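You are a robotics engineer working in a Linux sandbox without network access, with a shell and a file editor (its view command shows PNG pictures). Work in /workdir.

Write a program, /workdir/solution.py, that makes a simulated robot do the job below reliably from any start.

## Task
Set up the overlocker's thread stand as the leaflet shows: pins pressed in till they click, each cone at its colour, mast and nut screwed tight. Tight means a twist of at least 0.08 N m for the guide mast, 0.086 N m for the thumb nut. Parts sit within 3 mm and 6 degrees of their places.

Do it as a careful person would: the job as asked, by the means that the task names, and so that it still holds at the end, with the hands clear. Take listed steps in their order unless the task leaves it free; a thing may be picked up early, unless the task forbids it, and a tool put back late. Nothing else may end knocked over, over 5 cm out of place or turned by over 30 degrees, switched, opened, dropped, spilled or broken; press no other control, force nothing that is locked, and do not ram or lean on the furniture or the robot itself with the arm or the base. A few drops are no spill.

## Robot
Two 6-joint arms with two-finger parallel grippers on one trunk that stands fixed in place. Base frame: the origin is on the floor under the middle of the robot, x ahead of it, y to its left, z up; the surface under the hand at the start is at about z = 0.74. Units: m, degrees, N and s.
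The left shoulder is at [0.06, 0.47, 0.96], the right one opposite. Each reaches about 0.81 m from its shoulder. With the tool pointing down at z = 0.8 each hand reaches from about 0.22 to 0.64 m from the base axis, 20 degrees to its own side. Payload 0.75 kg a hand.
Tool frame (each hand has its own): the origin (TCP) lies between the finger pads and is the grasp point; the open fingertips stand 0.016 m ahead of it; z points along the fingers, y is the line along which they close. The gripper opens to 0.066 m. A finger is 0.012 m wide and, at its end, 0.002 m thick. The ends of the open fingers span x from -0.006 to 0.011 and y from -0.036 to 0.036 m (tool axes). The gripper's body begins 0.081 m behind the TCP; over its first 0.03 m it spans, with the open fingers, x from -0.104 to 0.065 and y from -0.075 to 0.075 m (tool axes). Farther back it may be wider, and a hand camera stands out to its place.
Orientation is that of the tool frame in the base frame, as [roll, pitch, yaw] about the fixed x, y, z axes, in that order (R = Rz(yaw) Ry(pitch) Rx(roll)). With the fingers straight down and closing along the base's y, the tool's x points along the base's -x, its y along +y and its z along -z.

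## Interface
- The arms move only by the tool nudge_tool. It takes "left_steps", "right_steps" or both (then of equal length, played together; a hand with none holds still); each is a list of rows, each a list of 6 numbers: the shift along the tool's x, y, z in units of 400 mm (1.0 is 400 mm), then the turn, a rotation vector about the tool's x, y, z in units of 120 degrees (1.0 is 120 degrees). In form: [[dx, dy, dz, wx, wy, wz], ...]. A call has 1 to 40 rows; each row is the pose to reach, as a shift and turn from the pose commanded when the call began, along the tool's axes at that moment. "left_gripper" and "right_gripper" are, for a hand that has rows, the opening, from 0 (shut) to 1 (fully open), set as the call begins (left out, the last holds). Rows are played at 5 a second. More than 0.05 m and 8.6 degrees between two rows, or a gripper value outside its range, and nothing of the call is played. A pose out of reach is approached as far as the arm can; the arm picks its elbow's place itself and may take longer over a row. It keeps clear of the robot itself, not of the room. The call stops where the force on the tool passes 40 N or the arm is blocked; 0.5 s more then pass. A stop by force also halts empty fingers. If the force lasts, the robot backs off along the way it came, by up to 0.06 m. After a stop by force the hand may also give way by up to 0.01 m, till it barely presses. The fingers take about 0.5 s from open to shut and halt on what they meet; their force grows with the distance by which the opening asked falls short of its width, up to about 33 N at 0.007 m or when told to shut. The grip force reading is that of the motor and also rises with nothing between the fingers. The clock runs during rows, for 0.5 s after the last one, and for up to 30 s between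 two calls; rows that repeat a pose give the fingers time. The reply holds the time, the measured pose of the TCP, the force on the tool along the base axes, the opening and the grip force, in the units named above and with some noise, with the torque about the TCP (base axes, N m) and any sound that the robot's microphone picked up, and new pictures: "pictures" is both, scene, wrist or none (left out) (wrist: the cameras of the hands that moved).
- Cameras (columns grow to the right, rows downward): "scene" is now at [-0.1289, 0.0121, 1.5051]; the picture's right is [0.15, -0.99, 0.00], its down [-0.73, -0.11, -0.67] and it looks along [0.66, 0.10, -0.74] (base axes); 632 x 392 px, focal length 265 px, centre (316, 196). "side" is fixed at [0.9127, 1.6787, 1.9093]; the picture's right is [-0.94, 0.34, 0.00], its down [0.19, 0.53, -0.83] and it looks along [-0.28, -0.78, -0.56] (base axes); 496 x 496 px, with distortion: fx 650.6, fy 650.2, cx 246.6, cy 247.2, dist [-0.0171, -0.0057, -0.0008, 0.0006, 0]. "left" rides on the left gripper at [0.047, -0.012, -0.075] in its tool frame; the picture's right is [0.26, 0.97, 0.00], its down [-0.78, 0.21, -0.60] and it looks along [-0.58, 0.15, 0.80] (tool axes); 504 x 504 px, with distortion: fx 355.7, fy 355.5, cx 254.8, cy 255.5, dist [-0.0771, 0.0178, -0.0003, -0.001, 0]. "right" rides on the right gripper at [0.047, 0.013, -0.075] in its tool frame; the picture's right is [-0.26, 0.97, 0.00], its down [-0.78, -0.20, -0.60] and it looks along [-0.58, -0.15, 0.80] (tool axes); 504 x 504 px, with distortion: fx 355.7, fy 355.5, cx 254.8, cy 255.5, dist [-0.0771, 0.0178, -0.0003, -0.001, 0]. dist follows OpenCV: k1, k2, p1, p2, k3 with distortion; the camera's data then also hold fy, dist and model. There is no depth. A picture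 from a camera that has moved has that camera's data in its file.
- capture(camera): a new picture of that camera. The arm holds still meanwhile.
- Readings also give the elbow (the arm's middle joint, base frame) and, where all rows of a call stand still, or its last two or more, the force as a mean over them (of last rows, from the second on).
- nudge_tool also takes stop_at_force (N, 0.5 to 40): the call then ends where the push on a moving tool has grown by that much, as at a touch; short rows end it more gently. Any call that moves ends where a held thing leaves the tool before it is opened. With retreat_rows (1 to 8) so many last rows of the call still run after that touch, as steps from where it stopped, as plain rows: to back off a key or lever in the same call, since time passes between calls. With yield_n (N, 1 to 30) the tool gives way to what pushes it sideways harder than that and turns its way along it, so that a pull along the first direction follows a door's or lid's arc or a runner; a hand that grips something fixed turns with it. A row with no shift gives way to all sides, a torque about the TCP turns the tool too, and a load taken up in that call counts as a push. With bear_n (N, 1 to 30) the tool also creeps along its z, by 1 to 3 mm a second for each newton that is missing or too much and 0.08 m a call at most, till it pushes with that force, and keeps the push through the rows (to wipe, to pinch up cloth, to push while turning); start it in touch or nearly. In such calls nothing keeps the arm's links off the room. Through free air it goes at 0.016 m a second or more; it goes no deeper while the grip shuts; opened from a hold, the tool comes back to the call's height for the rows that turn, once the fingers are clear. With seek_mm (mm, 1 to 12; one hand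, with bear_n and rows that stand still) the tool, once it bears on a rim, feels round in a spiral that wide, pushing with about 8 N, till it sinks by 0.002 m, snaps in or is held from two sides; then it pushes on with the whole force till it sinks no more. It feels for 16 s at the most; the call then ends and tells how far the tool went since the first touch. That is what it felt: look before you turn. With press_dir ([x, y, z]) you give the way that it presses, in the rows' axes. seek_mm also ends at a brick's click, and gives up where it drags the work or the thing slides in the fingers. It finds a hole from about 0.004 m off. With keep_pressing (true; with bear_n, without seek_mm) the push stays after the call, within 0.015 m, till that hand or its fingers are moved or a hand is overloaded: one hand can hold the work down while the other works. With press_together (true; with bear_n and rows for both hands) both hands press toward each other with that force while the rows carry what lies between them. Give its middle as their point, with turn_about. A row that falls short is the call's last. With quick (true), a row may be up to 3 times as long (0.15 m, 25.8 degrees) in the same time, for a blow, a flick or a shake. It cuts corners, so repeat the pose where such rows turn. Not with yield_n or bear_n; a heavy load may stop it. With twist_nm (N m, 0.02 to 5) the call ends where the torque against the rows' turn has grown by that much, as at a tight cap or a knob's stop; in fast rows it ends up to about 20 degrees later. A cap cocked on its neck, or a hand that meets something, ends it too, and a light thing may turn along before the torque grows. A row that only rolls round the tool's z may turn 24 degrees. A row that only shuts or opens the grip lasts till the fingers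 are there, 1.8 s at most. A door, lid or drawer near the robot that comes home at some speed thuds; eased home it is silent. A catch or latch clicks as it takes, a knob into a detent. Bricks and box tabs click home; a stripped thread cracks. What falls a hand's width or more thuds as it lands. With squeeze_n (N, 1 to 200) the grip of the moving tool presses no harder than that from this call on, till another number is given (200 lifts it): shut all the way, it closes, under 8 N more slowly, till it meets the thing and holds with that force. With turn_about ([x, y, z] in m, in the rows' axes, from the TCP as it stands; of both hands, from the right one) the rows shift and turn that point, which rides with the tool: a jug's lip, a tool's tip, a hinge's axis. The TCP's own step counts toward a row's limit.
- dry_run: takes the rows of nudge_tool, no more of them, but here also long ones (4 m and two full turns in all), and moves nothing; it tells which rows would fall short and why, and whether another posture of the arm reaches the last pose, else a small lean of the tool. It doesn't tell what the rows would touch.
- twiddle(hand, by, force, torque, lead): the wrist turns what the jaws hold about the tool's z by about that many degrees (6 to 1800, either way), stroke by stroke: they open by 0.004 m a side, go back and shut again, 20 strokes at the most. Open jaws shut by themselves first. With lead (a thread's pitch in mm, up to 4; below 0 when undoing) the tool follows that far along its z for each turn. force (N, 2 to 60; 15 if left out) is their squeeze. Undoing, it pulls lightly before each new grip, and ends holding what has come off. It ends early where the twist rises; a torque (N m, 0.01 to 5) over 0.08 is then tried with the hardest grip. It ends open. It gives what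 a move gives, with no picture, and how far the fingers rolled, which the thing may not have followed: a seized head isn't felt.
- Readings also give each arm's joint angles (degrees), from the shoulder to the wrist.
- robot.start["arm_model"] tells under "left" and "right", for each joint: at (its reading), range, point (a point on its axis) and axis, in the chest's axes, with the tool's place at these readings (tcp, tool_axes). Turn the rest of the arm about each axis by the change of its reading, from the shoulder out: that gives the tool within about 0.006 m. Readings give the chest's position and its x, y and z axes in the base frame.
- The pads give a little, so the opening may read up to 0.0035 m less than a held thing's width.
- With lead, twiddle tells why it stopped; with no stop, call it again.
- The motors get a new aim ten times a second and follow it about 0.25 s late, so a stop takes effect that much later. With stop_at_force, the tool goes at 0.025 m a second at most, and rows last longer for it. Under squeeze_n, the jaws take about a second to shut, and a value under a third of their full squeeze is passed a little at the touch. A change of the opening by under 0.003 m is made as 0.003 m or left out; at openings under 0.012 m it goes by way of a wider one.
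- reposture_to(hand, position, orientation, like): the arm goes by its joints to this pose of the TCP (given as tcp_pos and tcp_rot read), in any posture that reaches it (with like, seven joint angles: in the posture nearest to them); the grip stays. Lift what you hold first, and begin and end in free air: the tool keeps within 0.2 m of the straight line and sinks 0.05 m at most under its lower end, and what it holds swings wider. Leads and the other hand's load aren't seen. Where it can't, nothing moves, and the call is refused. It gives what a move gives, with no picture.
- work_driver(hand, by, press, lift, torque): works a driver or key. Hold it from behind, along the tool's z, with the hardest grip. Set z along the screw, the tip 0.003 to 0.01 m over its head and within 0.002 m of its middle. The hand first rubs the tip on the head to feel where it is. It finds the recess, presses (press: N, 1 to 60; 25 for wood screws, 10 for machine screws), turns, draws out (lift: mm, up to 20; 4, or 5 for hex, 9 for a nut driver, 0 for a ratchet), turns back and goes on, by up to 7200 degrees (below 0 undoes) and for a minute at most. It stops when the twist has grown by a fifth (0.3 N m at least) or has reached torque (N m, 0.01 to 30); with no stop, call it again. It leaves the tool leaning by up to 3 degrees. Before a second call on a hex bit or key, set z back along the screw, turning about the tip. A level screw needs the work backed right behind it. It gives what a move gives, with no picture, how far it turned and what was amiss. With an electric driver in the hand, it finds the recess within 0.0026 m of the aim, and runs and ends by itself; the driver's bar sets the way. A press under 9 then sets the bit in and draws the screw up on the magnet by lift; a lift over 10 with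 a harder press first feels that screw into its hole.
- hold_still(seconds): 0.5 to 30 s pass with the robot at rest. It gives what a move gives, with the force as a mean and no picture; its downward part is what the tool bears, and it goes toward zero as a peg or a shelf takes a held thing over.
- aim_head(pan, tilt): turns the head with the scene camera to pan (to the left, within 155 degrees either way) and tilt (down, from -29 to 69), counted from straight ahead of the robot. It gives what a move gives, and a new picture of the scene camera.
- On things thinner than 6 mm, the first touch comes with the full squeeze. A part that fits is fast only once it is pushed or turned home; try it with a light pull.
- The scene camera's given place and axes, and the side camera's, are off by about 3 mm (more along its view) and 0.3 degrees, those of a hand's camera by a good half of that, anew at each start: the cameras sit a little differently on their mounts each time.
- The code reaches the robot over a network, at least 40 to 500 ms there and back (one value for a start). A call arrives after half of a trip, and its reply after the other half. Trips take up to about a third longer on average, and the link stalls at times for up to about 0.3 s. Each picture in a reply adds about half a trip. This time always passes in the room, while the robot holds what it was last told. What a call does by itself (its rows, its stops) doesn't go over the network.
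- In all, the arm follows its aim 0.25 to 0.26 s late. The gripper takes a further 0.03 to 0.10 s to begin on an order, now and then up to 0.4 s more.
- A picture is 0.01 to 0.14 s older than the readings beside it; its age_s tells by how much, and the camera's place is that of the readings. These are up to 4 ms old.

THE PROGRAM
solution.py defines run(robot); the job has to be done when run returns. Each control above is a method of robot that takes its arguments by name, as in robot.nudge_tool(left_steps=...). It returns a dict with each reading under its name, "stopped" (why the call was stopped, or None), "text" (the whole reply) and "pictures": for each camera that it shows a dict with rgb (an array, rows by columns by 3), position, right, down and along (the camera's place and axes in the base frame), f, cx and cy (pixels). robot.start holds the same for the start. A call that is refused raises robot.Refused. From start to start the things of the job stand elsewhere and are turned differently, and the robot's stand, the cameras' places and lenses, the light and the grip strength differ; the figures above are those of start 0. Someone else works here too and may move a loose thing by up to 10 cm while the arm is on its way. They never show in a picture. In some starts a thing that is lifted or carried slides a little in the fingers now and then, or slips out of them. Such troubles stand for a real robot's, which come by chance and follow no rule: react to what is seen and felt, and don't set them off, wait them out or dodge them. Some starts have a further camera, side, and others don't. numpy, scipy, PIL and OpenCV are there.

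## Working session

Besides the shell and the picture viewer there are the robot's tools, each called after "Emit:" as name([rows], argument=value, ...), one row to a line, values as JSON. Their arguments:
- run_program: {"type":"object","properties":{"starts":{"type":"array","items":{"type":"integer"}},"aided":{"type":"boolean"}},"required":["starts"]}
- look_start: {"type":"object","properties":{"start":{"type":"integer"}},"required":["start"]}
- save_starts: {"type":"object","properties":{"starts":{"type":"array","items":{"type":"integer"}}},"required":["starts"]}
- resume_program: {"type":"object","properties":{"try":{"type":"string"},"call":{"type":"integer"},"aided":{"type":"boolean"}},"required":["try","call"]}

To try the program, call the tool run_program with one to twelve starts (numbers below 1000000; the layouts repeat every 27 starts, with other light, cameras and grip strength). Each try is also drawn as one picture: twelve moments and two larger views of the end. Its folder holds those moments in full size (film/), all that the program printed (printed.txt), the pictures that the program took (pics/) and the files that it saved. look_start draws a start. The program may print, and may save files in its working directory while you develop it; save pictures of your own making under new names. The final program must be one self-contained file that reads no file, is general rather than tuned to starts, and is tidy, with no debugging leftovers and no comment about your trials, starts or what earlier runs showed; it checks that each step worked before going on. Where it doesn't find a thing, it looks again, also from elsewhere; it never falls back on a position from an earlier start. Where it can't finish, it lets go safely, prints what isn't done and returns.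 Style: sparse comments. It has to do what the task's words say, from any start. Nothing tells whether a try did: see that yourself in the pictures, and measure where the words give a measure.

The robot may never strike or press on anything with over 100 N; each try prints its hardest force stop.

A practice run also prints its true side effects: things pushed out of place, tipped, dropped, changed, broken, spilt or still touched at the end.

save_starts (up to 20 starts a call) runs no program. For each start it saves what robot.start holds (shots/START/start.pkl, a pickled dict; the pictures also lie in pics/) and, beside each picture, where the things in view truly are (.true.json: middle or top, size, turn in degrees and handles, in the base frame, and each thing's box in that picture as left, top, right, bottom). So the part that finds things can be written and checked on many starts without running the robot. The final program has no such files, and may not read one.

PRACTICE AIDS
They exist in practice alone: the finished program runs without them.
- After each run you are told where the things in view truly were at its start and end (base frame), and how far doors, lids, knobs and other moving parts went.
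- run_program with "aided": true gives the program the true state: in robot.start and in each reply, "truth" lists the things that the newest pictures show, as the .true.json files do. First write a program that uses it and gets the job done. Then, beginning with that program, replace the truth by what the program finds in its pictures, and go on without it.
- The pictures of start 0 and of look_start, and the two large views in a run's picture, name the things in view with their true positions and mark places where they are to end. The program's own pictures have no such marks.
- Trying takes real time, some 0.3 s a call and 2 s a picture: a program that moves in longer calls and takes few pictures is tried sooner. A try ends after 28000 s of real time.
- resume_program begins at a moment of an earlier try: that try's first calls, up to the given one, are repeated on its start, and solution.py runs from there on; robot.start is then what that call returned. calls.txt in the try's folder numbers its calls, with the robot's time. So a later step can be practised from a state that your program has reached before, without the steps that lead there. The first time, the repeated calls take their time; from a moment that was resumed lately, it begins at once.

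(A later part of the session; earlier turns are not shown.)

```bash
cd /workdir && cat src/d_parts.py && cat tools/j5.py tools/simlie.py
```

```text
# ---------------------------------------------------------------- the parts, each with its origin under its middle

COLOURS = ("yellow", "green", "red", "blue")
BASE_TOP = 0.018
HOLES = np.array([[x, -0.016, BASE_TOP] for x in (-0.108, -0.036, 0.036, 0.108)])
STUD = np.array([0.0, 0.042, BASE_TOP])


def base_edges(inner):
    z = BASE_TOP
    edges = [segment((0.15, -0.06, z), (0.15, 0.06, z), 24), segment((0.15, 0.06, z), (-0.15, 0.06, z), 56),
             segment((-0.15, 0.06, z), (-0.15, -0.06, z), 24)]
    for a, b in np.r_[-0.15, np.c_[HOLES[:, 0] - 0.016, HOLES[:, 0] + 0.016].ravel(), 0.15].reshape(-1, 2):
        edges.append(segment((a + 0.002, -0.06, z), (b - 0.002, -0.06, z), 7))
    for hole in HOLES if inner else ():
        a, b = hole[0] - 0.016, hole[0] + 0.016
        edges += [circle(hole, 0.0043, 14, -1), segment((a, -0.059, z), (a, -0.049, z), 4),
                  segment((a + 0.001, -0.048, z), (b - 0.001, -0.048, z), 8), segment((b, -0.049, z), (b, -0.059, z), 4)]
    return np.vstack(edges)


BASE_RIM, BASE_EDGES = base_edges(False), base_edges(True)


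def base_rim(eye):
    return "white", BASE_RIM


def base_model(eye):
    return "white", BASE_EDGES


BAR = -0.058
GUIDE_TOP = 0.012
GUIDE_CORNERS = [(0.007, -0.011), (0.007, BAR + 0.008), (0.125, BAR + 0.008), (0.125, BAR - 0.008)]
GUIDE_CORNERS += [(-x, y) for x, y in GUIDE_CORNERS[::-1]]
HUB = circle(UP * GUIDE_TOP, 0.012, 24)
GUIDE_EDGES = np.vstack([segment((*b, GUIDE_TOP), (*a, GUIDE_TOP), int(norm(np.subtract(a, b)) / 0.005) + 2)
                         for a, b in zip(GUIDE_CORNERS, GUIDE_CORNERS[1:])]
                        + [HUB[HUB[:, 1] > -0.009], circle(UP * GUIDE_TOP, 0.0033, 12, -1)])

SEATS = {
    "mast": [Pose(STUD)],
    "pin": [Pose(hole - UP * 0.014) for hole in HOLES],
    "holder": [Pose(hole) for hole in HOLES],
    "cone": [Pose(hole + UP * 0.0035) for hole in HOLES],
    "guide": [Pose(STUD + UP * 0.2)],
    "nut": [Pose(STUD + UP * (0.2 + GUIDE_TOP))],
}

# The round parts: height and radius along the side, and the rims that show.
PROFILES = {
    "pin": [(0, 0.0025), (0.0017, 0.004), (0.0888, 0.004), (0.09, 0.0028)],
    "mast": [(0, 0.011), (0.036, 0.011), (0.036, 0.0062), (0.195, 0.0062), (0.195, 0.0105), (0.2, 0.0105),
             (0.2, 0.0028), (0.224, 0.0028)],
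    "holder": [(0, 0.028), (0.003, 0.028), (0.003, 0.0205), (0.032, 0.018), (0.034, 0.015)],
    "cone": [(0, 0.027), (0.007, 0.0293), (0.095, 0.0205), (0.098, 0.0152), (0.105, 0.0152)],
    "nut": [(0, 0.012), (0.004, 0.012), (0.004, 0.015), (0.018, 0.015), (0.018, 0.013), (0.02, 0.013)],
}
LENGTH = {kind: profile[-1][0] for kind, profile in PROFILES.items()}
RADIUS = {kind: max(r for _, r in profile) for kind, profile in PROFILES.items()}
RODS, STANDING = ("mast", "pin"), ("holder", "cone", "nut")
RIMS = {
    "pin": [(0.0017, 0.004), (0.0892, 0.0036)],
    "mast": [(0, 0.011), (0.036, 0.011), (0.195, 0.0105), (0.2, 0.0105), (0.2235, 0.0024)],
    "holder": [(0, 0.028), (0.003, 0.028), (0.034, 0.0044)],
    "cone": [(0.007, 0.0293), (0.095, 0.0205), (0.098, 0.0152), (0.105, 0.0152), (0.105, 0.0122)],
    "nut": [(0, 0.012), (0.004, 0.015), (0.018, 0.015), (0.02, 0.013)],
}


def outline(kind, eye):
    """The edges of a round part that show from the eye."""
    profile = np.array(PROFILES[kind])
    edges = [circle(UP * z, r, int(10 + r * 800)) for z, r in RIMS[kind]]
    for (z0, r0), (z1, r1) in zip(profile, profile[1:]):
        if z1 - z0 > 0.01:
            c = (r0 + (r1 - r0) * (eye[2] - z0) / (z1 - z0)) / (np.hypot(eye[0], eye[1]) + 1e-6)
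            for side in (1, -1) if abs(c) < 1 else ():
                out = rz(np.arctan2(eye[1], eye[0]) + side * np.arccos(c))[:, 0]
                edges.append(segment(out * r0 + UP * z0, out * r1 + UP * z1, int(4 + (z1 - z0) / 0.006)))
    edges = np.vstack(edges)
    ray = edges[:, None, :3] + unit(eye - edges[:, :3])[:, None] * np.geomspace(0.0007, 0.15, 30)[:, None]
    inside = norm(ray[..., :2]) < np.interp(ray[..., 2], *profile.T, left=0, right=0) - 0.0002
    return edges[~inside.any(1)]


# Until the nut clamps it, the guide hangs on the mast with its bar a little down.
DROOP = Pose(UP * 0.0008, rx(6.3 * RAD))


def mast_model(eye):
    edges = outline("mast", eye)
    return "rgb", edges[edges[:, 2] > 0.1]


def stud_model(eye):
    edges, hub = outline("mast", eye), HUB[HUB[:, 1] > -0.009]
    return "rgb", np.vstack([edges[edges[:, 2] > 0.2145], np.c_[DROOP(hub[:, :3]) + UP * 0.2, hub[:, 3:]]])


def balls_of(kind):
    """Balls (place, radius) that fill a part."""
    if kind == "base":
        return np.array([(x, y, 0.009, 0.01) for x in np.linspace(-0.142, 0.142, 21) for y in np.linspace(-0.052, 0.052, 9)]
                        + [(*STUD[:2], 0.028, 0.004)])
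    if kind == "guide":
        return np.array([(x, BAR, 0.006, 0.009) for x in np.linspace(-0.118, 0.118, 21)]
                        + [(0, y, 0.006, 0.009) for y in np.linspace(-0.048, 0.004, 6)])
    z, r = np.array(PROFILES[kind]).T
    if r.max() < 0.012:
        heights = np.linspace(0.004, z[-1] - 0.002, int(z[-1] / 0.006))
        return np.c_[heights[:, None] * UP, np.interp(heights, z, r)]
    heights = np.linspace(0.004, z[-1] - 0.003, int(z[-1] / 0.012) + 2)
    rings = [circle(UP * h, np.interp(h - 0.003, z, r) - 0.003, 12)[:, :3] for h in heights]
    return np.c_[np.vstack(rings), np.full(12 * len(rings), 0.004)]


BALLS = {kind: balls_of(kind) for kind in ("base", "guide", *PROFILES)}


class Part:
    def __init__(self, kind, pose, colour=None):
        self.kind, self.pose, self.colour = kind, pose, colour
        self.seat = self.slot = None
        self.fast, self.turns = False, 0

    def __str__(self):
        return f"{self.colour} {self.kind}" if self.colour else self.kind

    @property
    def fallen(self):
        return self.pose.lean > 9 * RAD

    @property
    def lying(self):
        return self.pose.lean > 45 * RAD

    @property
    def middle(self):
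        return self.balls()[:, :3].mean(0)

    def target(self, base):
        """A pose on the base that the part is meant for."""
        return base @ SEATS[self.kind][COLOURS.index(self.colour) if self.colour else 0]

    def width(self, height):
        return 0.014 if self.kind == "guide" else 2 * np.interp(height, *np.transpose(PROFILES[self.kind]))

    def put(self, base, slot):
        """Notes that the part sits in a place on the base."""
        self.slot, self.seat = slot, SEATS[self.kind][slot] @ (DROOP if self.kind == "guide" else Pose())
        self.pose = base.pose @ self.seat
        return self

    def has_colour(self, views):
        points = self.pose(np.outer([0.02, 0.035, 0.05], UP))
        return not self.colour or share_of(nearest_views(self, views), self.colour, points) > 0.25

    def balls(self, pose=None):
        return placed(pose or self.pose, BALLS[self.kind])

    def model(self, eye):
        if self.kind in ("base", "guide"):
            return "white", BASE_EDGES if self.kind == "base" else GUIDE_EDGES
        return "rgb", outline(self.kind, eye)

    def above(self, height):
        """The model with only its edges above a height."""
        def model(eye):
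            kind, edges = self.model(eye)
            return kind, edges[edges[:, 2] >= height]
        return model


class Clumsy:
    plan = {}; count = Counter(); rng = None
_follow = Hands.follow
def _dropping(self, paths, learn=True, rest=3, **options):
    import inspect
    arm = next(iter(paths)); names = [f.function for f in inspect.stack()[1:4]]
    if arm.held and names == ['move', 'bring', 'thread']:
        kind = arm.held.kind; Clumsy.count[kind] += 1
        if Clumsy.plan.get(kind) == Clumsy.count[kind]:
            c = arm.rows(arm.lead(paths[arm])[0]); k = int(len(c) * Clumsy.rng.uniform(0.1, 0.9))
            for i in range(0, k, 40): self.send({arm: c[i:min(i + 40, k)]})
            say('DROP', arm.held, k, len(c), arm.held.pose.p)
            self.send({arm: (c[k:] + c[-1:])[:2]}, **{arm.name + '_gripper': min(arm.opening / OPEN + 0.3, 1)})
            self.take(self.robot.hold_still(seconds=1))
            self.grip(arm, 0, 7)
            say('DROP FAILED', arm.opening); raise Trouble('not dropped')
    return _follow(self, paths, learn, rest, **options)
Hands.follow = _dropping
def main(robot):
    J = Job(robot) if not robot.start['clock'] > 1 else resume(robot)
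    r = Clumsy.rng = np.random.default_rng(int(abs(sum(robot.start['left_joint angles']) + sum(robot.start['right_joint angles'])) * 10))
    Clumsy.plan = dict(pin=r.integers(1, 5), holder=r.integers(1, 5), cone=r.integers(1, 5), guide=1, nut=1, mast=int(r.uniform() < 0.4))
    say('PLAN', Clumsy.plan)
    loop(J, limit=5); judge(J); J.leave()
"""dry runs with a lying part: K="kinds" N=trials simlie.py layouts.."""
import sys; sys.path.insert(0,'/workdir/tools')
import sim
from sim import *
from copy import deepcopy
def lay(J,p,rng,target):
    for _ in range(2000):
        u=rng.uniform()**2
        c=((1-u)*p.pose.p+u*target)*[1,1,0]+np.r_[rng.normal(0,0.04,2),0]; h=rng.uniform(0,2*np.pi)
        lean,z={'cone':(96,0.0245),'pin':(90,0.004),'mast':(90,0.011),'holder':(110,0.022),'nut':(90,0.015)}[p.kind]
        P=Pose(c+UP*(TABLE+z),rz(h)@ry(lean*RAD))@Pose(-UP*LENGTH[p.kind]/2)
        b=p.balls(P); o=J.balls(p)
        if (norm(b[:,None,:3]-o[:,:3])-b[:,3:]-o[:,3]).min()>0.002 and 0.22<b[:,0].min() and c[0]<0.68: p.pose=P; return True
def trial(J,kind,rng):
    K=deepcopy(J); p=K.loose(kind)[rng.integers(len(K.loose(kind)))]; slots=list(rng.permutation(4))
    for q in K.loose(kind):
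        if q is not p: q.put(K.base,COLOURS.index(q.colour) if kind=='cone' else int(slots.pop()))
    if not lay(K,p,rng,K.base.pose.p): return '-'
    LOG.clear(); t=time.time(); r=''; start=p.pose
    d=min(norm((p.middle-a.shoulder)[:2]) for a in K.arms); a=min(K.arms,key=lambda a:norm(p.middle-a.shoulder))
    tag=' d%.2f h%.0f g%.0f'%(d,abs(wrap(np.arctan2(p.pose.axis[1],p.pose.axis[0])-a.heading(p.middle)))/RAD,1e3*min((norm(p.balls()[:,None,:3]-(o:=K.balls(p))[:,:3])-p.balls()[:,3:]-o[:,3]).min(),.099))
    for k in range(4):
        n=K.reply['clock']
        try:
            if kind=='mast' and p.lying: K.stand_up(p)
            if kind in('holder','nut') and p.lying: K.tip_up(p)
            K.mount(kind); r+='ok'; break
        except Trouble as e:
            r+='!'
            try:
                K.rise()
                for a in K.arms:
                    if a.held: K.put_away(a)
            except Trouble as e2: r+='FAIL2 '+str(e2)[:20]; break
            if K.reply['clock']==n or k==3: r+='FAIL '+str(e)[:22]; break
    if 'FAIL' in r: dump((K,start),'/tmp/lie/%s_%d_%d.pkl'%(kind,N0,rng.integers(1000)))
    return r+''.join(f'(A{l[2]:.0f})' if l[0]=='aside' else f'(T{l[1]:.0f}/{l[3]})' if l[0]=='tip' else '' for l in LOG)+(tag if 'FAIL' in r else '')+' %.0fs'%(time.time()-t)
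def whole(J):
    J.shift_base()
    for k,kind in enumerate(('mast','pin','holder','cone','guide','nut')):
        if kind in KINDS: print('  ',N0,kind,' | '.join(trial(J,kind,np.random.default_rng([N0,k,i])) for i in range(int(os.environ.get('N',3)))),flush=True)
        for s in range(len(SEATS[kind])): J.loose(kind,COLOURS[s] if kind=='cone' else None)[0].put(J.base,s)
    LOG.clear()
sim.whole=whole; KINDS=os.environ.get('K','cone').split(); os.makedirs('/tmp/lie',exist_ok=True)
if __name__=='__main__':
    for n in sys.argv[1:]: N0=int(n); sim.go(N0)
```

```bash
cd /workdir && cat src/h_room.py
```

```text
# ---------------------------------------------------------------- knowing the table

SURVEY = np.array([[-19, -40, 115, 2, 86, -101], [-10, -39, 105, 1, 99, -99], [-6, -7, 97, 6, 108, -30],
                   [34, 9, 70, 15, 110, 19], [47, 13, 74, -13, 86, 62], [66, -23, 94, -7, 80, 114]]) * RAD
HOME = np.array([10, -35, 110, 0, 90, 0]) * RAD
KIT = [("mast", None, 1), ("pin", None, 4), ("holder", None, 4), *[("cone", c, 1) for c in COLOURS],
       ("guide", None, 1), ("nut", None, 1)]


def depth_in(mask):
    return cv2.distanceTransform(mask.astype(np.uint8), cv2.DIST_L2, 5) * CELL


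def off_base(pose, points):
    """Distance of points from the outline of the base at the pose."""
    return norm(np.maximum(np.abs(pose.inv()(points)[..., :2]) - [0.15, 0.06], 0))


class Room(Hands):
    """Knows where everything is, and moves the hands among it."""

    def __init__(self, robot):
        super().__init__(robot)
        self.base, self.parts = None, []
        self.fixed, self.clear, self.rack = np.array([[0, 0, 0, 0.01]]), None, None
        self.rng = np.random.default_rng(1)

    def free_arms(self):
        return [arm for arm in self.arms if arm.held is None]

    def loose(self, kind=None, colour=None):
        return [p for p in self.parts if p.seat is None and kind in (None, p.kind) and colour in (None, p.colour)]

    def seated(self, kind):
        return {p.slot: p for p in self.parts if p.seat is not None and p.kind == kind}

    def set_base(self, pose):
        self.base.pose = pose
        for part in self.parts:
            if part.seat is not None:
                part.pose = pose @ part.seat

    def balls(self, *without):
        return np.vstack([self.fixed] + [p.balls() for p in [self.base, *self.parts] if p is not None and p not in without])

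    def other_balls(self, arm):
        other = self.other(arm)
        return arm_balls(other, other.q)

    def space(self, arm, touch=(), without=(), alone=False):
        balls = self.balls(arm.held, *touch, *without)
        if not alone:
            balls = np.vstack([balls, self.other_balls(arm)])
        return Space(arm, balls, np.vstack([np.zeros((0, 4))] + [p.balls() for p in touch]))

    def move(self, arm, goal, opening=None, touch=()):
        """Goes round everything to a tool pose."""
        load, arm.drift = None if arm.held is None else arm.held.balls(arm.hold), None
        path = self.space(arm, touch).route(goal, max(arm.opening, opening or 0), load)
        if self.follow({arm: path}, **({} if opening is None else {arm.name + "_gripper": opening / OPEN})):
            raise Trouble("the arm was stopped on its way")

    def go_home(self, arm):
        if arm.held is None and np.abs(arm.q - HOME).max() > 5 * RAD:
            self.move(arm, arm.pose(HOME))

    def line(self, arm, goal, step=0.012, **options):
        path = arm.line(goal, step)
        if path is None:
            raise Trouble("a place is out of reach")
        return self.follow({arm: path}, **options)

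    def look_from(self, postures):
        """Pictures from postures high over the table, each arm on its own side."""
        views = []
        for joints in zip(*postures.values()):
            if len(joints) == 1 and self.space(*postures).gap(joints[0], OPEN) < 0.03:
                continue
            paths = {arm: self.space(arm, alone=len(postures) == 2).route(arm.pose(q), arm.opening)
                     for arm, q in zip(postures, joints)}
            if len(paths) == 2 and crossing(paths):
                for arm, q in zip(postures, joints):
                    self.move(arm, arm.pose(q))
            elif self.follow(paths):
                raise Trouble("the arm was stopped on its way")
            views += self.look(*postures)
        return views

    def postures_over(self, arm, point, n):
        """High postures that look at the point, as unlike each other as calibration wants them."""
        options = []
        for _ in range(3000):
            x, y, heading, tilt, distance, roll = self.rng.uniform([-0.03, -0.03, -0.7, -0.2, 0.3, -1.6],
                                                                   [0.03, 0.03, 0.7, 0.95, 0.55, 1.6])
            pose = arm.aimed(point + [x, y, 0.02], arm.heading(point) + heading, tilt, distance, roll)
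            q, hand = arm.solve(pose), pose(HAND_BALLS[:, :3])
            if q is not None and strain(q) < 6 and abs(q[5]) < 2.2 and 1.03 < pose.p[2] < 1.16 and hand[:, 2].min() > 1.05 \
                    and min(pose.p[1] * arm.side, (hand[:, 1] * arm.side).min()) > 0.07:
                options.append((q, arm.camera_jacobian(q) / np.repeat([0.0005, 0.0015], 3)[:, None]))
            if len(options) > 120:
                break
        doubt, chosen = np.diag(CAL_SPREAD ** 2), []
        for _ in range(n if options else 0):
            q, J = max(options, key=lambda option: np.linalg.slogdet(np.eye(6) + option[1] @ doubt @ option[1].T)[1])
            doubt = np.linalg.inv(np.linalg.inv(doubt) + J.T @ J)
            chosen.append(q)
        return sorted(chosen, key=lambda q: abs(q[5] - arm.q[5])) or [HOME] * n

    def rise(self):
        """The free hands let go of whatever they touch, and go up and home."""
        for arm in sorted(self.free_arms(), key=lambda arm: -arm.pose().p[2]):
            if arm.opening < OPEN - 0.002:
                self.grip(arm, arm.opening + 0.012, 3)
                space, back = self.space(arm), arm.line(arm.pose() @ Pose(-UP * APPROACH))
                if back and space.gap(arm.q, arm.opening) < min(0.015, space.gap(back[-1], arm.opening)):
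                    self.follow({arm: back})
            self.go_home(arm)
            if arm.opening < OPEN - 0.002:
                self.grip(arm, OPEN, 1)

    def sight(self, views):
        """Calibrates the arms on the base. Returns its pose, and how often the less lucky hand has seen it."""
        pose, fits = None, []
        for _ in range(2):
            fits = [(view, pose and sight_base(view, pose) or sight_base(view)) for view in views]
            fits = [(view, fit) for view, fit in fits if fit]
            if fits:
                pose = calibrate(self.arms, [(view, view.pose.inv() @ fit.pose, fit.info) for view, fit in fits],
                                 pose or flat(*fits[0][1].pose.p[:2], fits[0][1].pose.yaw))
                for view in views:
                    view.update()
        note("sight", "".join(v.arm.name[0] for v, _ in fits), pose and (pose.p * 1e3, pose.yaw / RAD))  #D
        return pose, min(sum(view.arm is arm for view, _ in fits) for arm in self.arms)

    def first_look(self):
        for arm in self.arms:
            self.regain_aim(arm, SURVEY[0])
        views = self.look(*self.arms) + self.look_from({arm: SURVEY[1:] for arm in self.arms})
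        for arm in self.arms:
            arm.wood = np.median(np.vstack([tint_of(table_tones(view)) for view in views if view.arm is arm]), 0)
        pose = self.sight(views)[0]
        for _ in range(4):
            point = pose.p if pose else np.r_[self.rng.uniform([0.35, -0.12], [0.55, 0.12]), TABLE]
            views += self.look_from({arm: self.postures_over(arm, point, 4) for arm in self.arms})
            pose, count = self.sight(views)
            if count >= 4:
                self.base = Part("base", pose)
                self.take_stock(views)
                return self.map_table(views)
        raise Trouble("the base is not to be seen")

    def unhidden(self, part):
        """The part's model without the edges that other things hide."""
        balls = placed(part.pose.inv(), self.balls(part, *[arm.held for arm in self.arms]))

        def model(eye):
            kind, edges = part.model(eye)
            return kind, edges[~hidden(eye, edges[:, :3], balls)]
        return model

    def sitting(self, part, views):
        """The fit of a part on its seat, where it may not be quite home; None if it isn't there."""
        views, model = nearest_views(part, views, 4), self.unhidden(part)
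        if not views:
            return None
        changes = lattice((Z, 0.01, 0.002), (ROLL, 0.045, 0.015), (PITCH, 0.045, 0.015)) + Z * 0.004
        fit = Fit(model, views, search(model, views, part.pose, changes)[0], np.r_[0.002, 0.002, 0.003, [0.03] * 3], (4, 2.5))
        if part.kind == "guide" and fit.share < 0.5:
            fit = self.fit_guide(part, views)
        miss = part.pose.to(fit.pose)
        note("  sits", part, fit.count, round(fit.share, 2), miss[:3] * 1e3, miss[3:] / RAD, against(self, part, fit.pose))  #D
        keep(self, "sits", part, views, fit)  #D
        return fit if fit.count > 12 and fit.share > 0.4 and norm(miss[:2]) < 0.005 else None

    def fit_guide(self, guide, views):
        """Fits the guide on the mast, however it is turned and however far it droops."""
        seat, model = SEATS["guide"][0], self.unhidden(guide)
        starts = [self.base.pose @ seat @ Pose(R=rz(yaw * RAD)) @ Pose().toward(DROOP, share)
                  for yaw in range(0, 360, 10) for share in (0, 0.33, 0.67, 1)]
        guess = max((search(model, views, pose, lattice((YAW, 0.09, 0.011))) for pose in starts), key=lambda found: found[1])[0]
        fit = Fit(model, views, guess, np.array([0.0005, 0.0005, 0.0005, 0.03, 0.03, 0.05]), (6, 4, 2.5))
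        if fit.share > 0.5:
            guide.seat = Pose(seat.p, self.base.pose.R.T @ fit.pose.R)
            guide.pose = self.base.pose @ guide.seat
        return fit

    def check_seats(self, views):
        """A part that was not yet fast may have come off, and one that was missed may sit in its place after all."""
        for kind, seats in SEATS.items():
            for slot in range(len(seats)):
                known = self.seated(kind).get(slot)
                part = known or Part(kind, Pose(), COLOURS[slot] if kind == "cone" else None).put(self.base, slot)
                if not (known and (known.fast or kind in ("holder", "cone"))):
                    there = self.sitting(part, views) and part.has_colour(views)
                    if known and not there:
                        self.parts.remove(part)
                    elif there and not known:
                        self.parts.append(part)
            if len(self.seated(kind)) < len(seats):
                return

    def find_base(self, views=()):
        """Finds the base again, with all that is on it. Returns the views."""
        self.rise()
        views = list(views)
        for n in (1 if views else 2, 2, 3):
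            views += self.look_from({arm: self.postures_over(arm, self.base.pose.p, n) for arm in self.free_arms()})
            rim = self.base.pose(BASE_RIM[:, :3])
            near = sorted(views, key=lambda view: norm(view.pose.p - self.base.pose.p) - shown(view, rim).mean())[:4]
            guesses = [self.base.pose] + [g for g in base_guesses(views) if abs(wrap(g.yaw - self.base.pose.yaw)) < np.pi / 2]
            model, spread = self.unhidden(self.base), np.array([0.03, 0.03, 0, 0, 0, 0.2])
            fit = max((Fit(model, near, guess, spread, (16, 8, 4, 2.5)) for guess in guesses), key=lambda fit: fit.count)
            note("  base found", fit.count, round(fit.share, 2), self.base.pose.to(fit.pose)[[0, 1, 5]] * [1e3, 1e3, 1 / RAD])  #D
            if fit.count > 80 and fit.share > 0.4:
                self.set_base(fit.pose)
                return views
        raise Trouble("the base is not to be seen")

    def look_round(self):
        """Finds everything anew, with more looks at the places where something has changed."""
        places = [part.pose.p for part in self.loose()]
        self.rise()
        for arm in self.free_arms():
            self.regain_aim(arm, HOME)
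        views = self.find_base(self.look_from({arm: SURVEY for arm in self.free_arms()}))
        for extra in range(3):
            self.check_seats(views)
            self.take_stock(views)
            dump((self, views), "round%d.pkl" % self.robot.n)  #D
            complete = len(self.parts) == sum(n for _, _, n in KIT)
            if extra == 2 or complete and (extra or not any(part.fallen and part.kind in RODS for part in self.loose())):
                break
            upright = [part.pose.p for part in self.loose() if not part.fallen]
            point = max(places or [self.base.pose.p], key=lambda place: min([norm(place - p) for p in upright] + [1]))
            point = point * [1, 1, 0] + np.r_[self.rng.normal(0, 0.05, 2), TABLE]
            views += self.look_from({arm: self.postures_over(arm, point, 2) for arm in self.free_arms()})

    def floor(self, kind, point):
        """The height over the table at which a part stands at the point."""
        if self.rack is None:
            return RACK_FLOOR * (kind in RODS)
        away = norm((self.rack - point)[:, :2]).min(initial=1)
        if away < 0.03:
            return RACK_FLOOR if kind in RODS and away < 0.008 else RACK_TOP
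        return BASE_TOP * (off_base(self.base.pose, point) == 0)

    def take_stock(self, views):
        self.parts = [p for p in self.parts if p.seat is not None or any(p is arm.held for arm in self.arms)]
        for kind, colour, n in KIT:
            guesses = candidates(views, kind, colour, n + 4) if self.count(kind, colour) < n else []
            if kind != "guide":
                guesses = [(score, pose.moved(UP * self.floor(kind, pose.p))) for score, pose in guesses]
            self.enlist(views, kind, colour, n, guesses, 0.55 if self.rack is not None else 0)
        for kind, colour, n in KIT:
            if self.count(kind, colour) < n and self.rack is not None and kind != "guide":
                open_ = (depth_in(depth_in(~self.clear) < 0.05) > 0.056) & (GRID[..., 0] > PLATFORM[0] + 0.015)
                for part in self.parts:
                    open_ &= norm((GRID - part.middle)[..., :2]) > 0.02
                self.enlist(views, kind, colour, n, strays(views, kind, colour, open_), 0.4)
        note("stock", [(str(p), (p.pose.p * 1e3).round().tolist(), round(p.pose.lean / RAD)) for p in self.loose()])  #D

    def count(self, kind, colour):
        return sum((p.kind, p.colour) == (kind, colour) for p in self.parts)

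    def enlist(self, views, kind, colour, n, guesses, share):
        """Takes the guesses that fit best into the list of parts, till it holds n of the kind."""
        found = []
        for score, pose in guesses:
            part = Part(kind, pose, colour)
            fit = locate(part, views, 0.008)
            if fit and fit.share > share and score + fit.share > (1.4 if kind == "guide" else 0.9):
                part.pose = fit.pose
                found.append((score + fit.share, part))
        for _, part in sorted(found, key=lambda f: -f[0]):
            alike = [p.balls()[:, :3] for p in self.parts if p.kind == kind or kind == "pin" and p.kind == "mast"]
            if self.count(kind, colour) < n and all(norm(balls - part.middle).min() > 0.025 for balls in alike):
                self.parts.append(part)

    def map_table(self, views):
        """Works out where the table is clear, and what else stands on it."""
        taken, wooden = off_base(self.base.pose, GRID) < 0.028, np.zeros(GRID.shape[:2], bool)
        for part in self.loose():
            away = norm((GRID - part.pose.p)[..., :2])
            if part.kind in STANDING:
                taken |= away < RADIUS[part.kind] + (0.03 if part.kind == "cone" else 0.02)
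            else:
                wooden |= away < (0.22 if part.kind == "guide" else 0.06)
        table = cv2.medianBlur((taken | (level_map(views, "wood", 0)[0] > 0.2)).astype(np.uint8), 5) > 0
        self.clear = table & (taken | ~wooden | (cv2.blur(level_map(views, "busy", 0.006)[0], (2, 2)) < 0.3))
        beyond = ~table & (GRID[..., 0] > 0.5) & (abs(GRID[..., 1]) < 0.55)
        beyond = cv2.morphologyEx(beyond.astype(np.uint8), cv2.MORPH_OPEN, np.ones((9, 9)))
        depth, cells = depth_in(beyond)[::5, ::8], GRID[::5, ::8]
        near = (depth > 0.008) & (depth < 0.12)
        fixed = [np.c_[cells[near] + (TABLE + 3 * (depth[near, None] - 0.014)) * UP, np.full(near.sum(), 0.022)]]
        self.rack = np.array([part.pose.p for part in self.loose() if part.kind in RODS]).reshape(-1, 3)
        for hole in self.rack:
            ring = circle(hole * [1, 1, 0] + UP * (TABLE + 0.014), 0.022, 8)[:, :3]
            fixed.append(np.c_[ring, np.full(8, 0.014)])
            self.clear &= norm((GRID - hole)[..., :2]) > 0.03
        self.fixed = np.vstack(fixed)

    def base_in_place(self, views):
        fit = Fit(base_model, views, self.base.pose, np.array([0.003, 0.003, 0.001, 0.002, 0.002, 0.02]), (8, 4, 2.5))
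        note("  base", fit.count, round(fit.share, 2), self.base.pose.to(fit.pose) * 1e3)  #D
        return fit.count > 12 and fit.share > 0.4

    def spots(self, part, yaw, keep_off=False):
        """Points of the table with room for a part, and how much room is left round it there."""
        free = self.clear & (off_base(self.base.pose, GRID) > 0) & np.logical_not(keep_off)
        for other in self.loose():
            for ball in other.balls()[::2] if other is not part else ():
                free &= norm((GRID - ball[:3])[..., :2]) > ball[3] + CELL
        depth, points = depth_in(np.pad(free, 1))[1:-1, 1:-1], GRID[::3, ::3][free[::3, ::3]] + UP * TABLE
        room = np.min([depth[cell_of(points + ball[:3])] - ball[3] for ball in part.balls(Pose(R=rz(yaw))) if ball[2] < 0.01], 0)
        return points[room > 0.01], room[room > 0.01]

    def plan_shift(self):
        """The best pull of the base toward easy reach: the poses on the way, and the parts that stand there."""
        depth, standing = depth_in(np.pad(self.clear, 1))[1:-1, 1:-1], [p for p in self.loose() if p.kind in STANDING]
        places, radii = np.array([p.pose.p for p in standing]), np.array([RADIUS[p.kind] for p in standing])
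        best = remoteness(self.base.pose, self.arms), [], []
        for shift in lattice((X, 0.26, 0.008), (Y, 0.2, 0.008))[:, :3]:
            effort = min(pull_cost(arm, self.base.pose(STUD), shift) for arm in self.arms)
            poses = dragged(self.base.pose, shift) if effort < best[0] else [self.base.pose]
            cost = 0.5 + remoteness(poses[-1], self.arms) + 8 * norm(shift) + 0.5 * effort
            if cost < best[0]:
                margin = 0.006 + 0.05 * norm(shift)
                room = min(depth[cell_of(pose(BASE_RIM[:, :3]))].min() for pose in poses[2:] or poses)
                gaps = np.min([off_base(pose, places) for pose in poses[2:] or poses], 0) - radii
                cost += (gaps < margin).sum() * 0.7 + (max(margin - room, 0) / 0.006) ** 2 + (np.inf if room == 0 else 0)
                best = min(best, (cost, poses, [p for p, gap in zip(standing, gaps) if gap < margin]), key=first)
        return best[1:]


def pull_cost(arm, stud, shift):
    """An arm can only draw the base in, more or less toward its shoulder."""
    slant = np.arccos(-0.999 * unit(shift) @ rz(arm.heading(stud + shift))[:, 0]) / RAD
    return (slant / 45) ** 4 if slant < 66 and norm((stud - arm.shoulder)[:2]) < 0.715 else np.inf


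def dragged(pose, shift, steps=8):
    """The poses that the base passes through when it is pulled by its stud."""
    poses, stud = [], STUD * [1, 1, 0]
    for _ in range(steps):
        arm = pose.R @ stud
        R = rz(cross(arm, shift / steps)[2] / 0.023) @ pose.R
        poses.append(pose := Pose(pose(stud) + shift / steps - R @ stud, R))
    return poses


def remoteness(pose, arms):
    """The cost of the base's place: the left arm has to reach the holes, and either arm the stud from above."""
    stud, holes = pose(STUD)[:2], pose(HOLES)[:, :2]
    left, right = (arm.shoulder[:2] for arm in arms)
    behind = (unit(holes - stud) * unit(holes - left)).sum(1) > 0.7
    over = [(min(norm(stud - left), norm(stud - right)) - 0.485) / 0.018, (norm(stud - left) - 0.57) / 0.03,
            ((norm(holes - left) + 0.02 * behind).max() - 0.65) / 0.02, (PLATFORM[0] + 0.085 - holes[:, 0].min()) / 0.025]
    return (np.maximum(over, 0) ** 2).sum()
```

```bash
cd /workdir && cat src/e_find.py && cat runs/073_start87/printed.txt | tail -20; tail -40 runs/073_start87/out.txt | cut -c1-260
```

```text
# ---------------------------------------------------------------- finding

X, Y, Z, ROLL, PITCH, YAW = np.eye(6)
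ON_TABLE = np.array([0.01, 0.01, 0.001, 0.003, 0.003, 0.1])
RACK_FLOOR, RACK_TOP = 0.006, 0.028


def level_map(views, kind, height):
    """A map's mean over the views on a level above the table, and how many views show each cell."""
    total = count = 0
    for view in views:
        pixels = view.project(GRID + UP * (TABLE + height))
        free = view.sample("free", pixels) * np.minimum(1, 0.6 / norm(GRID + UP * TABLE - view.pose.p)) ** 2
        total, count = total + view.sample(kind, pixels) * free, count + free
    return (total / (count + 0.3)).astype(np.float32), count


def peaks(score, n, apart):
    score, found = score.copy(), []
    for _ in range(n):
        i = np.unravel_index(np.argmax(score), score.shape)
        found.append((score[i], GRID[i]))
        score[norm(GRID - GRID[i]) < apart] = -np.inf
    return found


def match(image, inside, around, reach, yaws=(0,)):
    """How well each cell is the origin of a shape that is set off from its surroundings, and the yaw of that."""
    cells = np.stack(np.meshgrid(*[np.arange(-int(reach / CELL), int(reach / CELL) + 1) * CELL] * 2, 0, indexing="ij"), -1)[:, :, 0]
    scores = []
    for yaw in yaws:
        x, y, _ = np.moveaxis(cells @ rz(yaw), -1, 0)
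        a, b = inside(x, y), around(x, y)
        scores.append(cv2.filter2D(image, -1, (a / a.sum() - b / b.sum()).astype(np.float32), borderType=cv2.BORDER_CONSTANT))
    return np.max(scores, 0), np.array(yaws)[np.argmax(scores, 0)]


def cell_of(point):
    return tuple(np.clip(np.round((np.array(point) - GRID[0, 0])[..., :2] / CELL).astype(int), 0, np.array(GRID.shape[:2]) - 1).T)


def shown(view, points):
    return view.sample("free", view.project(points)) > 0.9


def hidden(eye, points, balls):
    """Which of the points the balls hide from the eye."""
    ways, to = unit(points - eye), balls[:, :3] - eye
    along = ways @ to.T
    off = (to ** 2).sum(1) - along ** 2
    return ((off < (balls[:, 3] + 0.002) ** 2) & (along > 0) & (along < norm(points - eye)[:, None] - 0.008)).any(1)


def share_of(views, colour, points):
    """How much of the points has the colour, over the views that show them."""
    seen = [view.sample(colour, view.project(points))[shown(view, points)] for view in views]
    return np.concatenate(seen).sum() / (sum(map(len, seen)) + 1e-6)


def fit_base_freely(view, guess):
    """The base's pose in all six directions, as an uncalibrated camera sees it."""
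    spread = np.r_[[0.03] * 3, [0.06] * 3]
    rough = Fit(base_rim, [view], guess, spread, (20, 12, 8))
    return Fit(base_model, [view], rough.pose, spread, (8, 5, 3, 2.5))


def base_guesses(views):
    def out(x, y):
        return np.maximum(abs(x) - 0.15, abs(y) - 0.06)
    score, yaws = match(level_map(views, "plastic", BASE_TOP)[0], lambda x, y: out(x, y) < -0.005,
                        lambda x, y: abs(out(x, y) - 0.015) < 0.01, 0.19, np.arange(0, 180, 6) * RAD)
    return [flat(*p[:2], yaws[cell_of(p)] + half) for s, p in peaks(score, 2, 0.1) if s > 0.2 for half in (0, np.pi)]


def sight_base(view, guess=None):
    """A good fit of the bare base in one view, or None."""
    for pose in [guess] if guess else base_guesses([view]):
        if shown(view, pose(BASE_EDGES[:, :3])).mean() > 0.5:
            fit = fit_base_freely(view, pose)
            labels = [share_of([view], c, fit.pose([hole - Y[:3] * 0.038])) for c, hole in zip(COLOURS, HOLES)]
            if fit.count > 110 and fit.share > 0.8 and sum(labels) > 1.5:
                return fit
    return None


def calibrate(arms, sightings, base):
    """Fits both arms' errors and the base's pose to sightings (view, base in the camera, information)."""
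    prior = 1 / np.r_[CAL_SPREAD, CAL_SPREAD, 0.05, 0.05, 0.3] ** 2
    floor = np.diag(np.r_[[0.0002] * 3, [0.04 * RAD] * 3] ** 2)
    for round_ in range(8):
        H, g = np.diag(prior), -prior * np.r_[arms[0].cal, arms[1].cal, 0, 0, 0]
        for view, relative, info in sightings:
            view.update()
            seen = view.pose @ relative
            Jc = view.arm.camera_jacobian(view.q)
            Jc[:3] += cross(Jc[3:].T, seen.p - view.pose.p).T
            J = np.zeros((6, len(prior)))
            k = 18 * arms.index(view.arm)
            J[:, k:k + 18] = Jc
            J[[0, 1, 5], [36, 37, 38]] = -1
            miss = seen.to(base)
            W = np.linalg.inv((0.3 ** 2 * np.linalg.inv(info + np.eye(6)) + floor) * max(1, norm(relative.p) / 0.5) ** 4)
            W /= 1 + (miss @ W @ miss / 24 if round_ > 2 else 0)
            H += J.T @ W @ J
            g += J.T @ W @ miss
        d = np.linalg.solve(H, g)
        arms[0].cal, arms[1].cal = arms[0].cal + d[:18], arms[1].cal + d[18:36]
        base = base.moved(np.r_[d[36:38], 0], UP * d[38])
    return base


def nearest_views(part, views, n=5):
    views = [view for view in views if shown(view, part.balls()[:, :3]).mean() > 0.25]
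    return sorted(views, key=lambda view: norm(view.pose.p - part.pose.p))[:n]


def swing(pose, point, axis):
    """The change of a pose that turns it about an axis through the point."""
    return np.r_[cross(axis, pose.p - point), axis]


def slide(way):
    return np.r_[way, 0, 0, 0]


def over_table(part, pose, changes):
    """Those of the changes that do not sink the part into the table, or else the ones that do so least."""
    balls = part.balls(pose)
    lowest = ((changes[:, None, :3] + cross(changes[:, None, 3:], balls[:, :3] - pose.p))[..., 2] + balls[:, 2] - balls[:, 3]).min(1)
    return changes[lowest >= min(TABLE - 0.002, lowest.max())]


def locate(part, views, reach):
    """Fits a loose part, starting from where it was thought to be."""
    if not (views := nearest_views(part, views)):
        return None
    step = max(reach / 12, norm(views[0].pose.p - part.pose.p) / 250)
    close, spread, pose = [(X, 2 * step, step), (Y, 2 * step, step)], ON_TABLE, part.pose
    model = part.above(RACK_TOP - RACK_FLOOR + 0.002) if part.kind in RODS and not part.fallen else part.model
    pose = search(model, views, pose, lattice((X, reach, step), (Y, reach, step)))[0]
    if part.kind == "guide":
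        pose = search(model, views, pose, lattice(*close, (Z, 0.014, 0.0035), (YAW, 0.06, 0.02)))[0]
        return Fit(model, views, pose, np.array([0.01, 0.01, 0.01, 0.15, 0.1, 0.1]), (6, 4, 2.5))
    if part.fallen:
        middle, across = pose(UP * LENGTH[part.kind] / 2), unit(cross(UP, pose.axis))
        angle = 2 * step / max(LENGTH[part.kind], 0.05)
        turns = [(swing(pose, middle, axis), 3 * angle, angle) for axis in (across, cross(across, pose.axis))]
        changes = lattice(*turns, (slide(across), 2 * step, step), (Z, 2 * step, step))
        pose = search(model, views, pose, over_table(part, pose, changes))[0]
        pose = search(model, views, pose, lattice((slide(pose.axis), 0.02, 0.001)))[0]
        return Fit(model, views, pose, np.r_[[0.002] * 3, [0.05] * 3], (3, 2.5))
    if part.kind in RODS:
        lean = step / LENGTH[part.kind]
        pose = search(model, views, pose, lattice((ROLL + Y * 0.02, 6 * lean, lean), (PITCH - X * 0.02, 6 * lean, lean), *close))[0]
        spread = np.array([0.003, 0.003, 0.001, 0.04, 0.04, 0.1])
    return Fit(model, views, pose, spread, (3, 2.5))


def rod_map(views, radius, heights):
    """Where an upright rod's two sides show."""
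    total = count = 0
    cells = GRID.astype(np.float32)
    for view in views:
        side = unit(cross(cells - view.pose.p, UP)) * radius
        for height in heights:
            points = cells + UP * (TABLE + height)
            pixels = view.project(points)
            t, wide = unit(view.project(points + UP * 0.002) - pixels), view.project(points + side) - pixels
            across = np.stack([t[..., 1] ** 2 - t[..., 0] ** 2, -2 * t[..., 0] * t[..., 1]], -1)
            weight = view.sample("free", pixels) * np.minimum(1, 0.5 / norm(points - view.pose.p)) ** 2
            total = total + weight * np.minimum(*[(view.sample("grain", pixels + k * wide) * across).sum(-1) for k in (1, -1)])
            count = count + weight
    return total / (count + len(heights))


def candidates(views, kind, colour, n):
    """The likeliest places of a kind of part, as (score, pose)."""
    if kind == "guide":
        def out(x, y):
            return np.minimum(np.maximum(abs(x) - 0.125, abs(y - BAR) - 0.008), np.maximum(abs(x) - 0.008, abs(y + 0.02) - 0.032))
        score, yaws = match(level_map(views, "plastic", 0.018)[0], lambda x, y: out(x, y) < 0,
                            lambda x, y: abs(out(x, y) - 0.016) < 0.008, 0.17, np.arange(0, 360, 5) * RAD)
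        return [(s, flat(*p[:2], yaws[cell_of(p)], TABLE + 0.006)) for s, p in peaks(score, n, 0.04)]
    if kind in ("pin", "mast"):
        score = rod_map(views, 0.004, (0.04, 0.06, 0.08)) if kind == "pin" else rod_map(views, 0.0062, (0.08, 0.13, 0.18))
        return [(s, flat(*p[:2])) for s, p in peaks(score, n, 0.024)]
    return [(s, flat(*p[:2])) for s, p in blobs(views, kind, colour, 0, n)]


def blobs(views, kind, colour, floor, n):
    """Round patches of a part's colour over a floor, as (score, point)."""
    height, inner, outer = {"cone": (0.05, 0.022, 0.045), "holder": (0.012, 0.02, 0.04), "nut": (0.012, 0.012, 0.024)}[kind]
    score, _ = match(level_map(views, colour or kind, floor + height)[0], lambda x, y: np.hypot(x, y) < inner,
                     lambda x, y: abs(np.hypot(x, y) - outer) < 0.005, outer + 0.006)
    return peaks(score, n, 2 * inner)


def strays(views, kind, colour, open_):
    """The likeliest poses of a part that has fallen somewhere on the open cells, as (score, pose)."""
    half, radius = LENGTH[kind] / 2, {"pin": 0.004, "mast": 0.007, "cone": 0.024}.get(kind, 0.012)
    if kind in ("holder", "nut"):
        ways = [(yaw, lean) for lean in (0, 15, 30, 90, 108, 180) for yaw in range(0, 360, 20 if lean % 180 else 360)]
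        spots = [(s, p, 0, floor) for floor in (0.004, BASE_TOP) for s, p in blobs(views, kind, colour, floor, 8) if open_[cell_of(p)]]
    else:
        ways, spots = list(product((0, 180), np.array([84, 90, 96]) + 5 * (kind == "cone"))), []
        for floor in 0.002, 0.012:
            score, yaws = match(level_map(views, colour or "steel", floor + radius)[0],
                                lambda x, y: (abs(x) < half) & (abs(y) <= radius),
                                lambda x, y: (abs(x) < half) & (abs(abs(y) - radius - 0.012) < 0.004),
                                half + 0.02, np.arange(0, 180, 3) * RAD)
            spots += [(s, p, yaws[cell_of(p)], floor) for s, p in peaks(score * open_, 4, half)]
    found = []
    for score, point, heading, floor in sorted(spots, key=first)[-1 if colour else -4:]:
        middle = point + UP * (TABLE + floor + radius)
        poses = [Pose(middle, rz(heading + yaw * RAD) @ ry(lean * RAD)) @ Pose(-UP * half) for yaw, lean in ways]
        near = nearest_views(part := Part(kind, poses[0]), views, 4)
        shifts = lattice((X, 0.009, 0.003), (Y, 0.009, 0.003), (Z, 0.009, 0.003))
        tried = [search(part.model, near, pose, over_table(part, pose, shifts)) for pose in poses if near]
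        found += [(score, pose) for pose, _ in sorted(tried, key=lambda t: -t[1])[:3]]
    return found
    kept 58
  left holder T:311.2,71.7,z-18.0,tilt0/0.0
CHECKPOINT holder3 802 2008.5
STEP put holder 4 of 4 in its place
TROUBLE put holder 4 of 4 in its place : a holder is not to be seen @ mount/fetch 802
RECOVER
  base found 647 0.99 [ 0.02  0.28 -0.  ]
  sits holder 21 0.08 [ 0.56  0.27 14.14] [ 0.76 -2.18  0.  ] T:336.8,4.3,z-32.1,tilt0/2.3
    kept 59
stock [('yellow cone', [547.0, -410.0, 740.0], 0), ('green cone', [483.0, -298.0, 740.0], 0), ('red cone', [375.0, -427.0, 740.0], 0), ('blue cone', [571.0, -270.0, 740.0], 0), ('guide', [299.0, 340.0, 742.0], 10), ('nut', [535.0, -632.0, 740.0], 0), ('holder'
CHECKPOINT rec824 824 2069.4
STEP stand the holder up
tip inf left 45 None
TROUBLE stand the holder up : the fallen holder can't be taken up @ tip_up 824
RECOVER
  base found 704 0.99 [-0.11 -0.33 -0.01]
  sits holder 21 0.08 [ 0.55  0.42 13.04] [-0.12 -1.54 -0.  ] T:336.6,3.8,z-31.0,tilt0/1.5
    kept 60
stock [('yellow cone', [547.0, -410.0, 740.0], 0), ('green cone', [483.0, -298.0, 740.0], 0), ('red cone', [375.0, -427.0, 740.0], 0), ('blue cone', [571.0, -270.0, 740.0], 0), ('guide', [300.0, 340.0, 742.0], 10), ('nut', [534.0, -632.0, 740.0], 0)]
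  sits holder 21 0.08 [ 0.55  0.42 13.04] [-0.12 -1.54 -0.  ] T:336.6,3.8,z-31.0,tilt0/1.5
    kept 61
stock [('yellow cone', [547.0, -410.0, 740.0], 0), ('green cone', [483.0, -298.0, 740.0], 0), ('red cone', [375.0, -427.0, 741.0], 0), ('blue cone', [571.0, -270.0, 740.0], 0), ('guide', [300.0, 339.0, 742.0], 10), ('nut', [535.0, -632.0, 740.0], 0)]
  sits holder 21 0.08 [ 0.55  0.42 13.04] [-0.12 -1.54 -0.  ] T:336.6,3.8,z-31.0,tilt0/1.5
    kept 62
stock [('yellow cone', [547.0, -410.0, 740.0], 0), ('green cone', [483.0, -298.0, 740.0], 0), ('red cone', [375.0, -427.0, 741.0], 0), ('blue cone', [571.0, -270.0, 740.0], 0), ('guide', [300.0, 339.0, 741.0], 10), ('nut', [535.0, -632.0, 740.0], 0), ('holder'
CHECKPOINT rec852 852 2169.0
STEP stand the holder up
tip inf left 45 None
TROUBLE stand the holder up : the fallen holder can't be taken up @ tip_up 852
RECOVER
  base found 660 0.99 [ 0.09  0.13 -0.01]
  sits holder 26 0.1 [ 0.15  0.24 10.77] [ 0.   -0.94  0.  ] T:336.8,3.9,z-28.8,tilt0/0.9
    kept 63
stock [('yellow cone', [547.0, -410.0, 740.0], 0), ('green cone', [483.0, -298.0, 740.0], 0), ('red cone', [375.0, -427.0, 740.0], 0), ('blue cone', [572.0, -270.0, 740.0], 0), ('guide', [300.0, 340.0, 742.0], 10), ('nut', [535.0, -632.0, 740.0], 0), ('holder'
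CHECKPOINT rec872 872 2225.7
STEP stand the holder up
tip inf left 45 None
TROUBLE stand the holder up : the fallen holder can't be taken up @ tip_up 872
GIVEUP
JUDGE 
```

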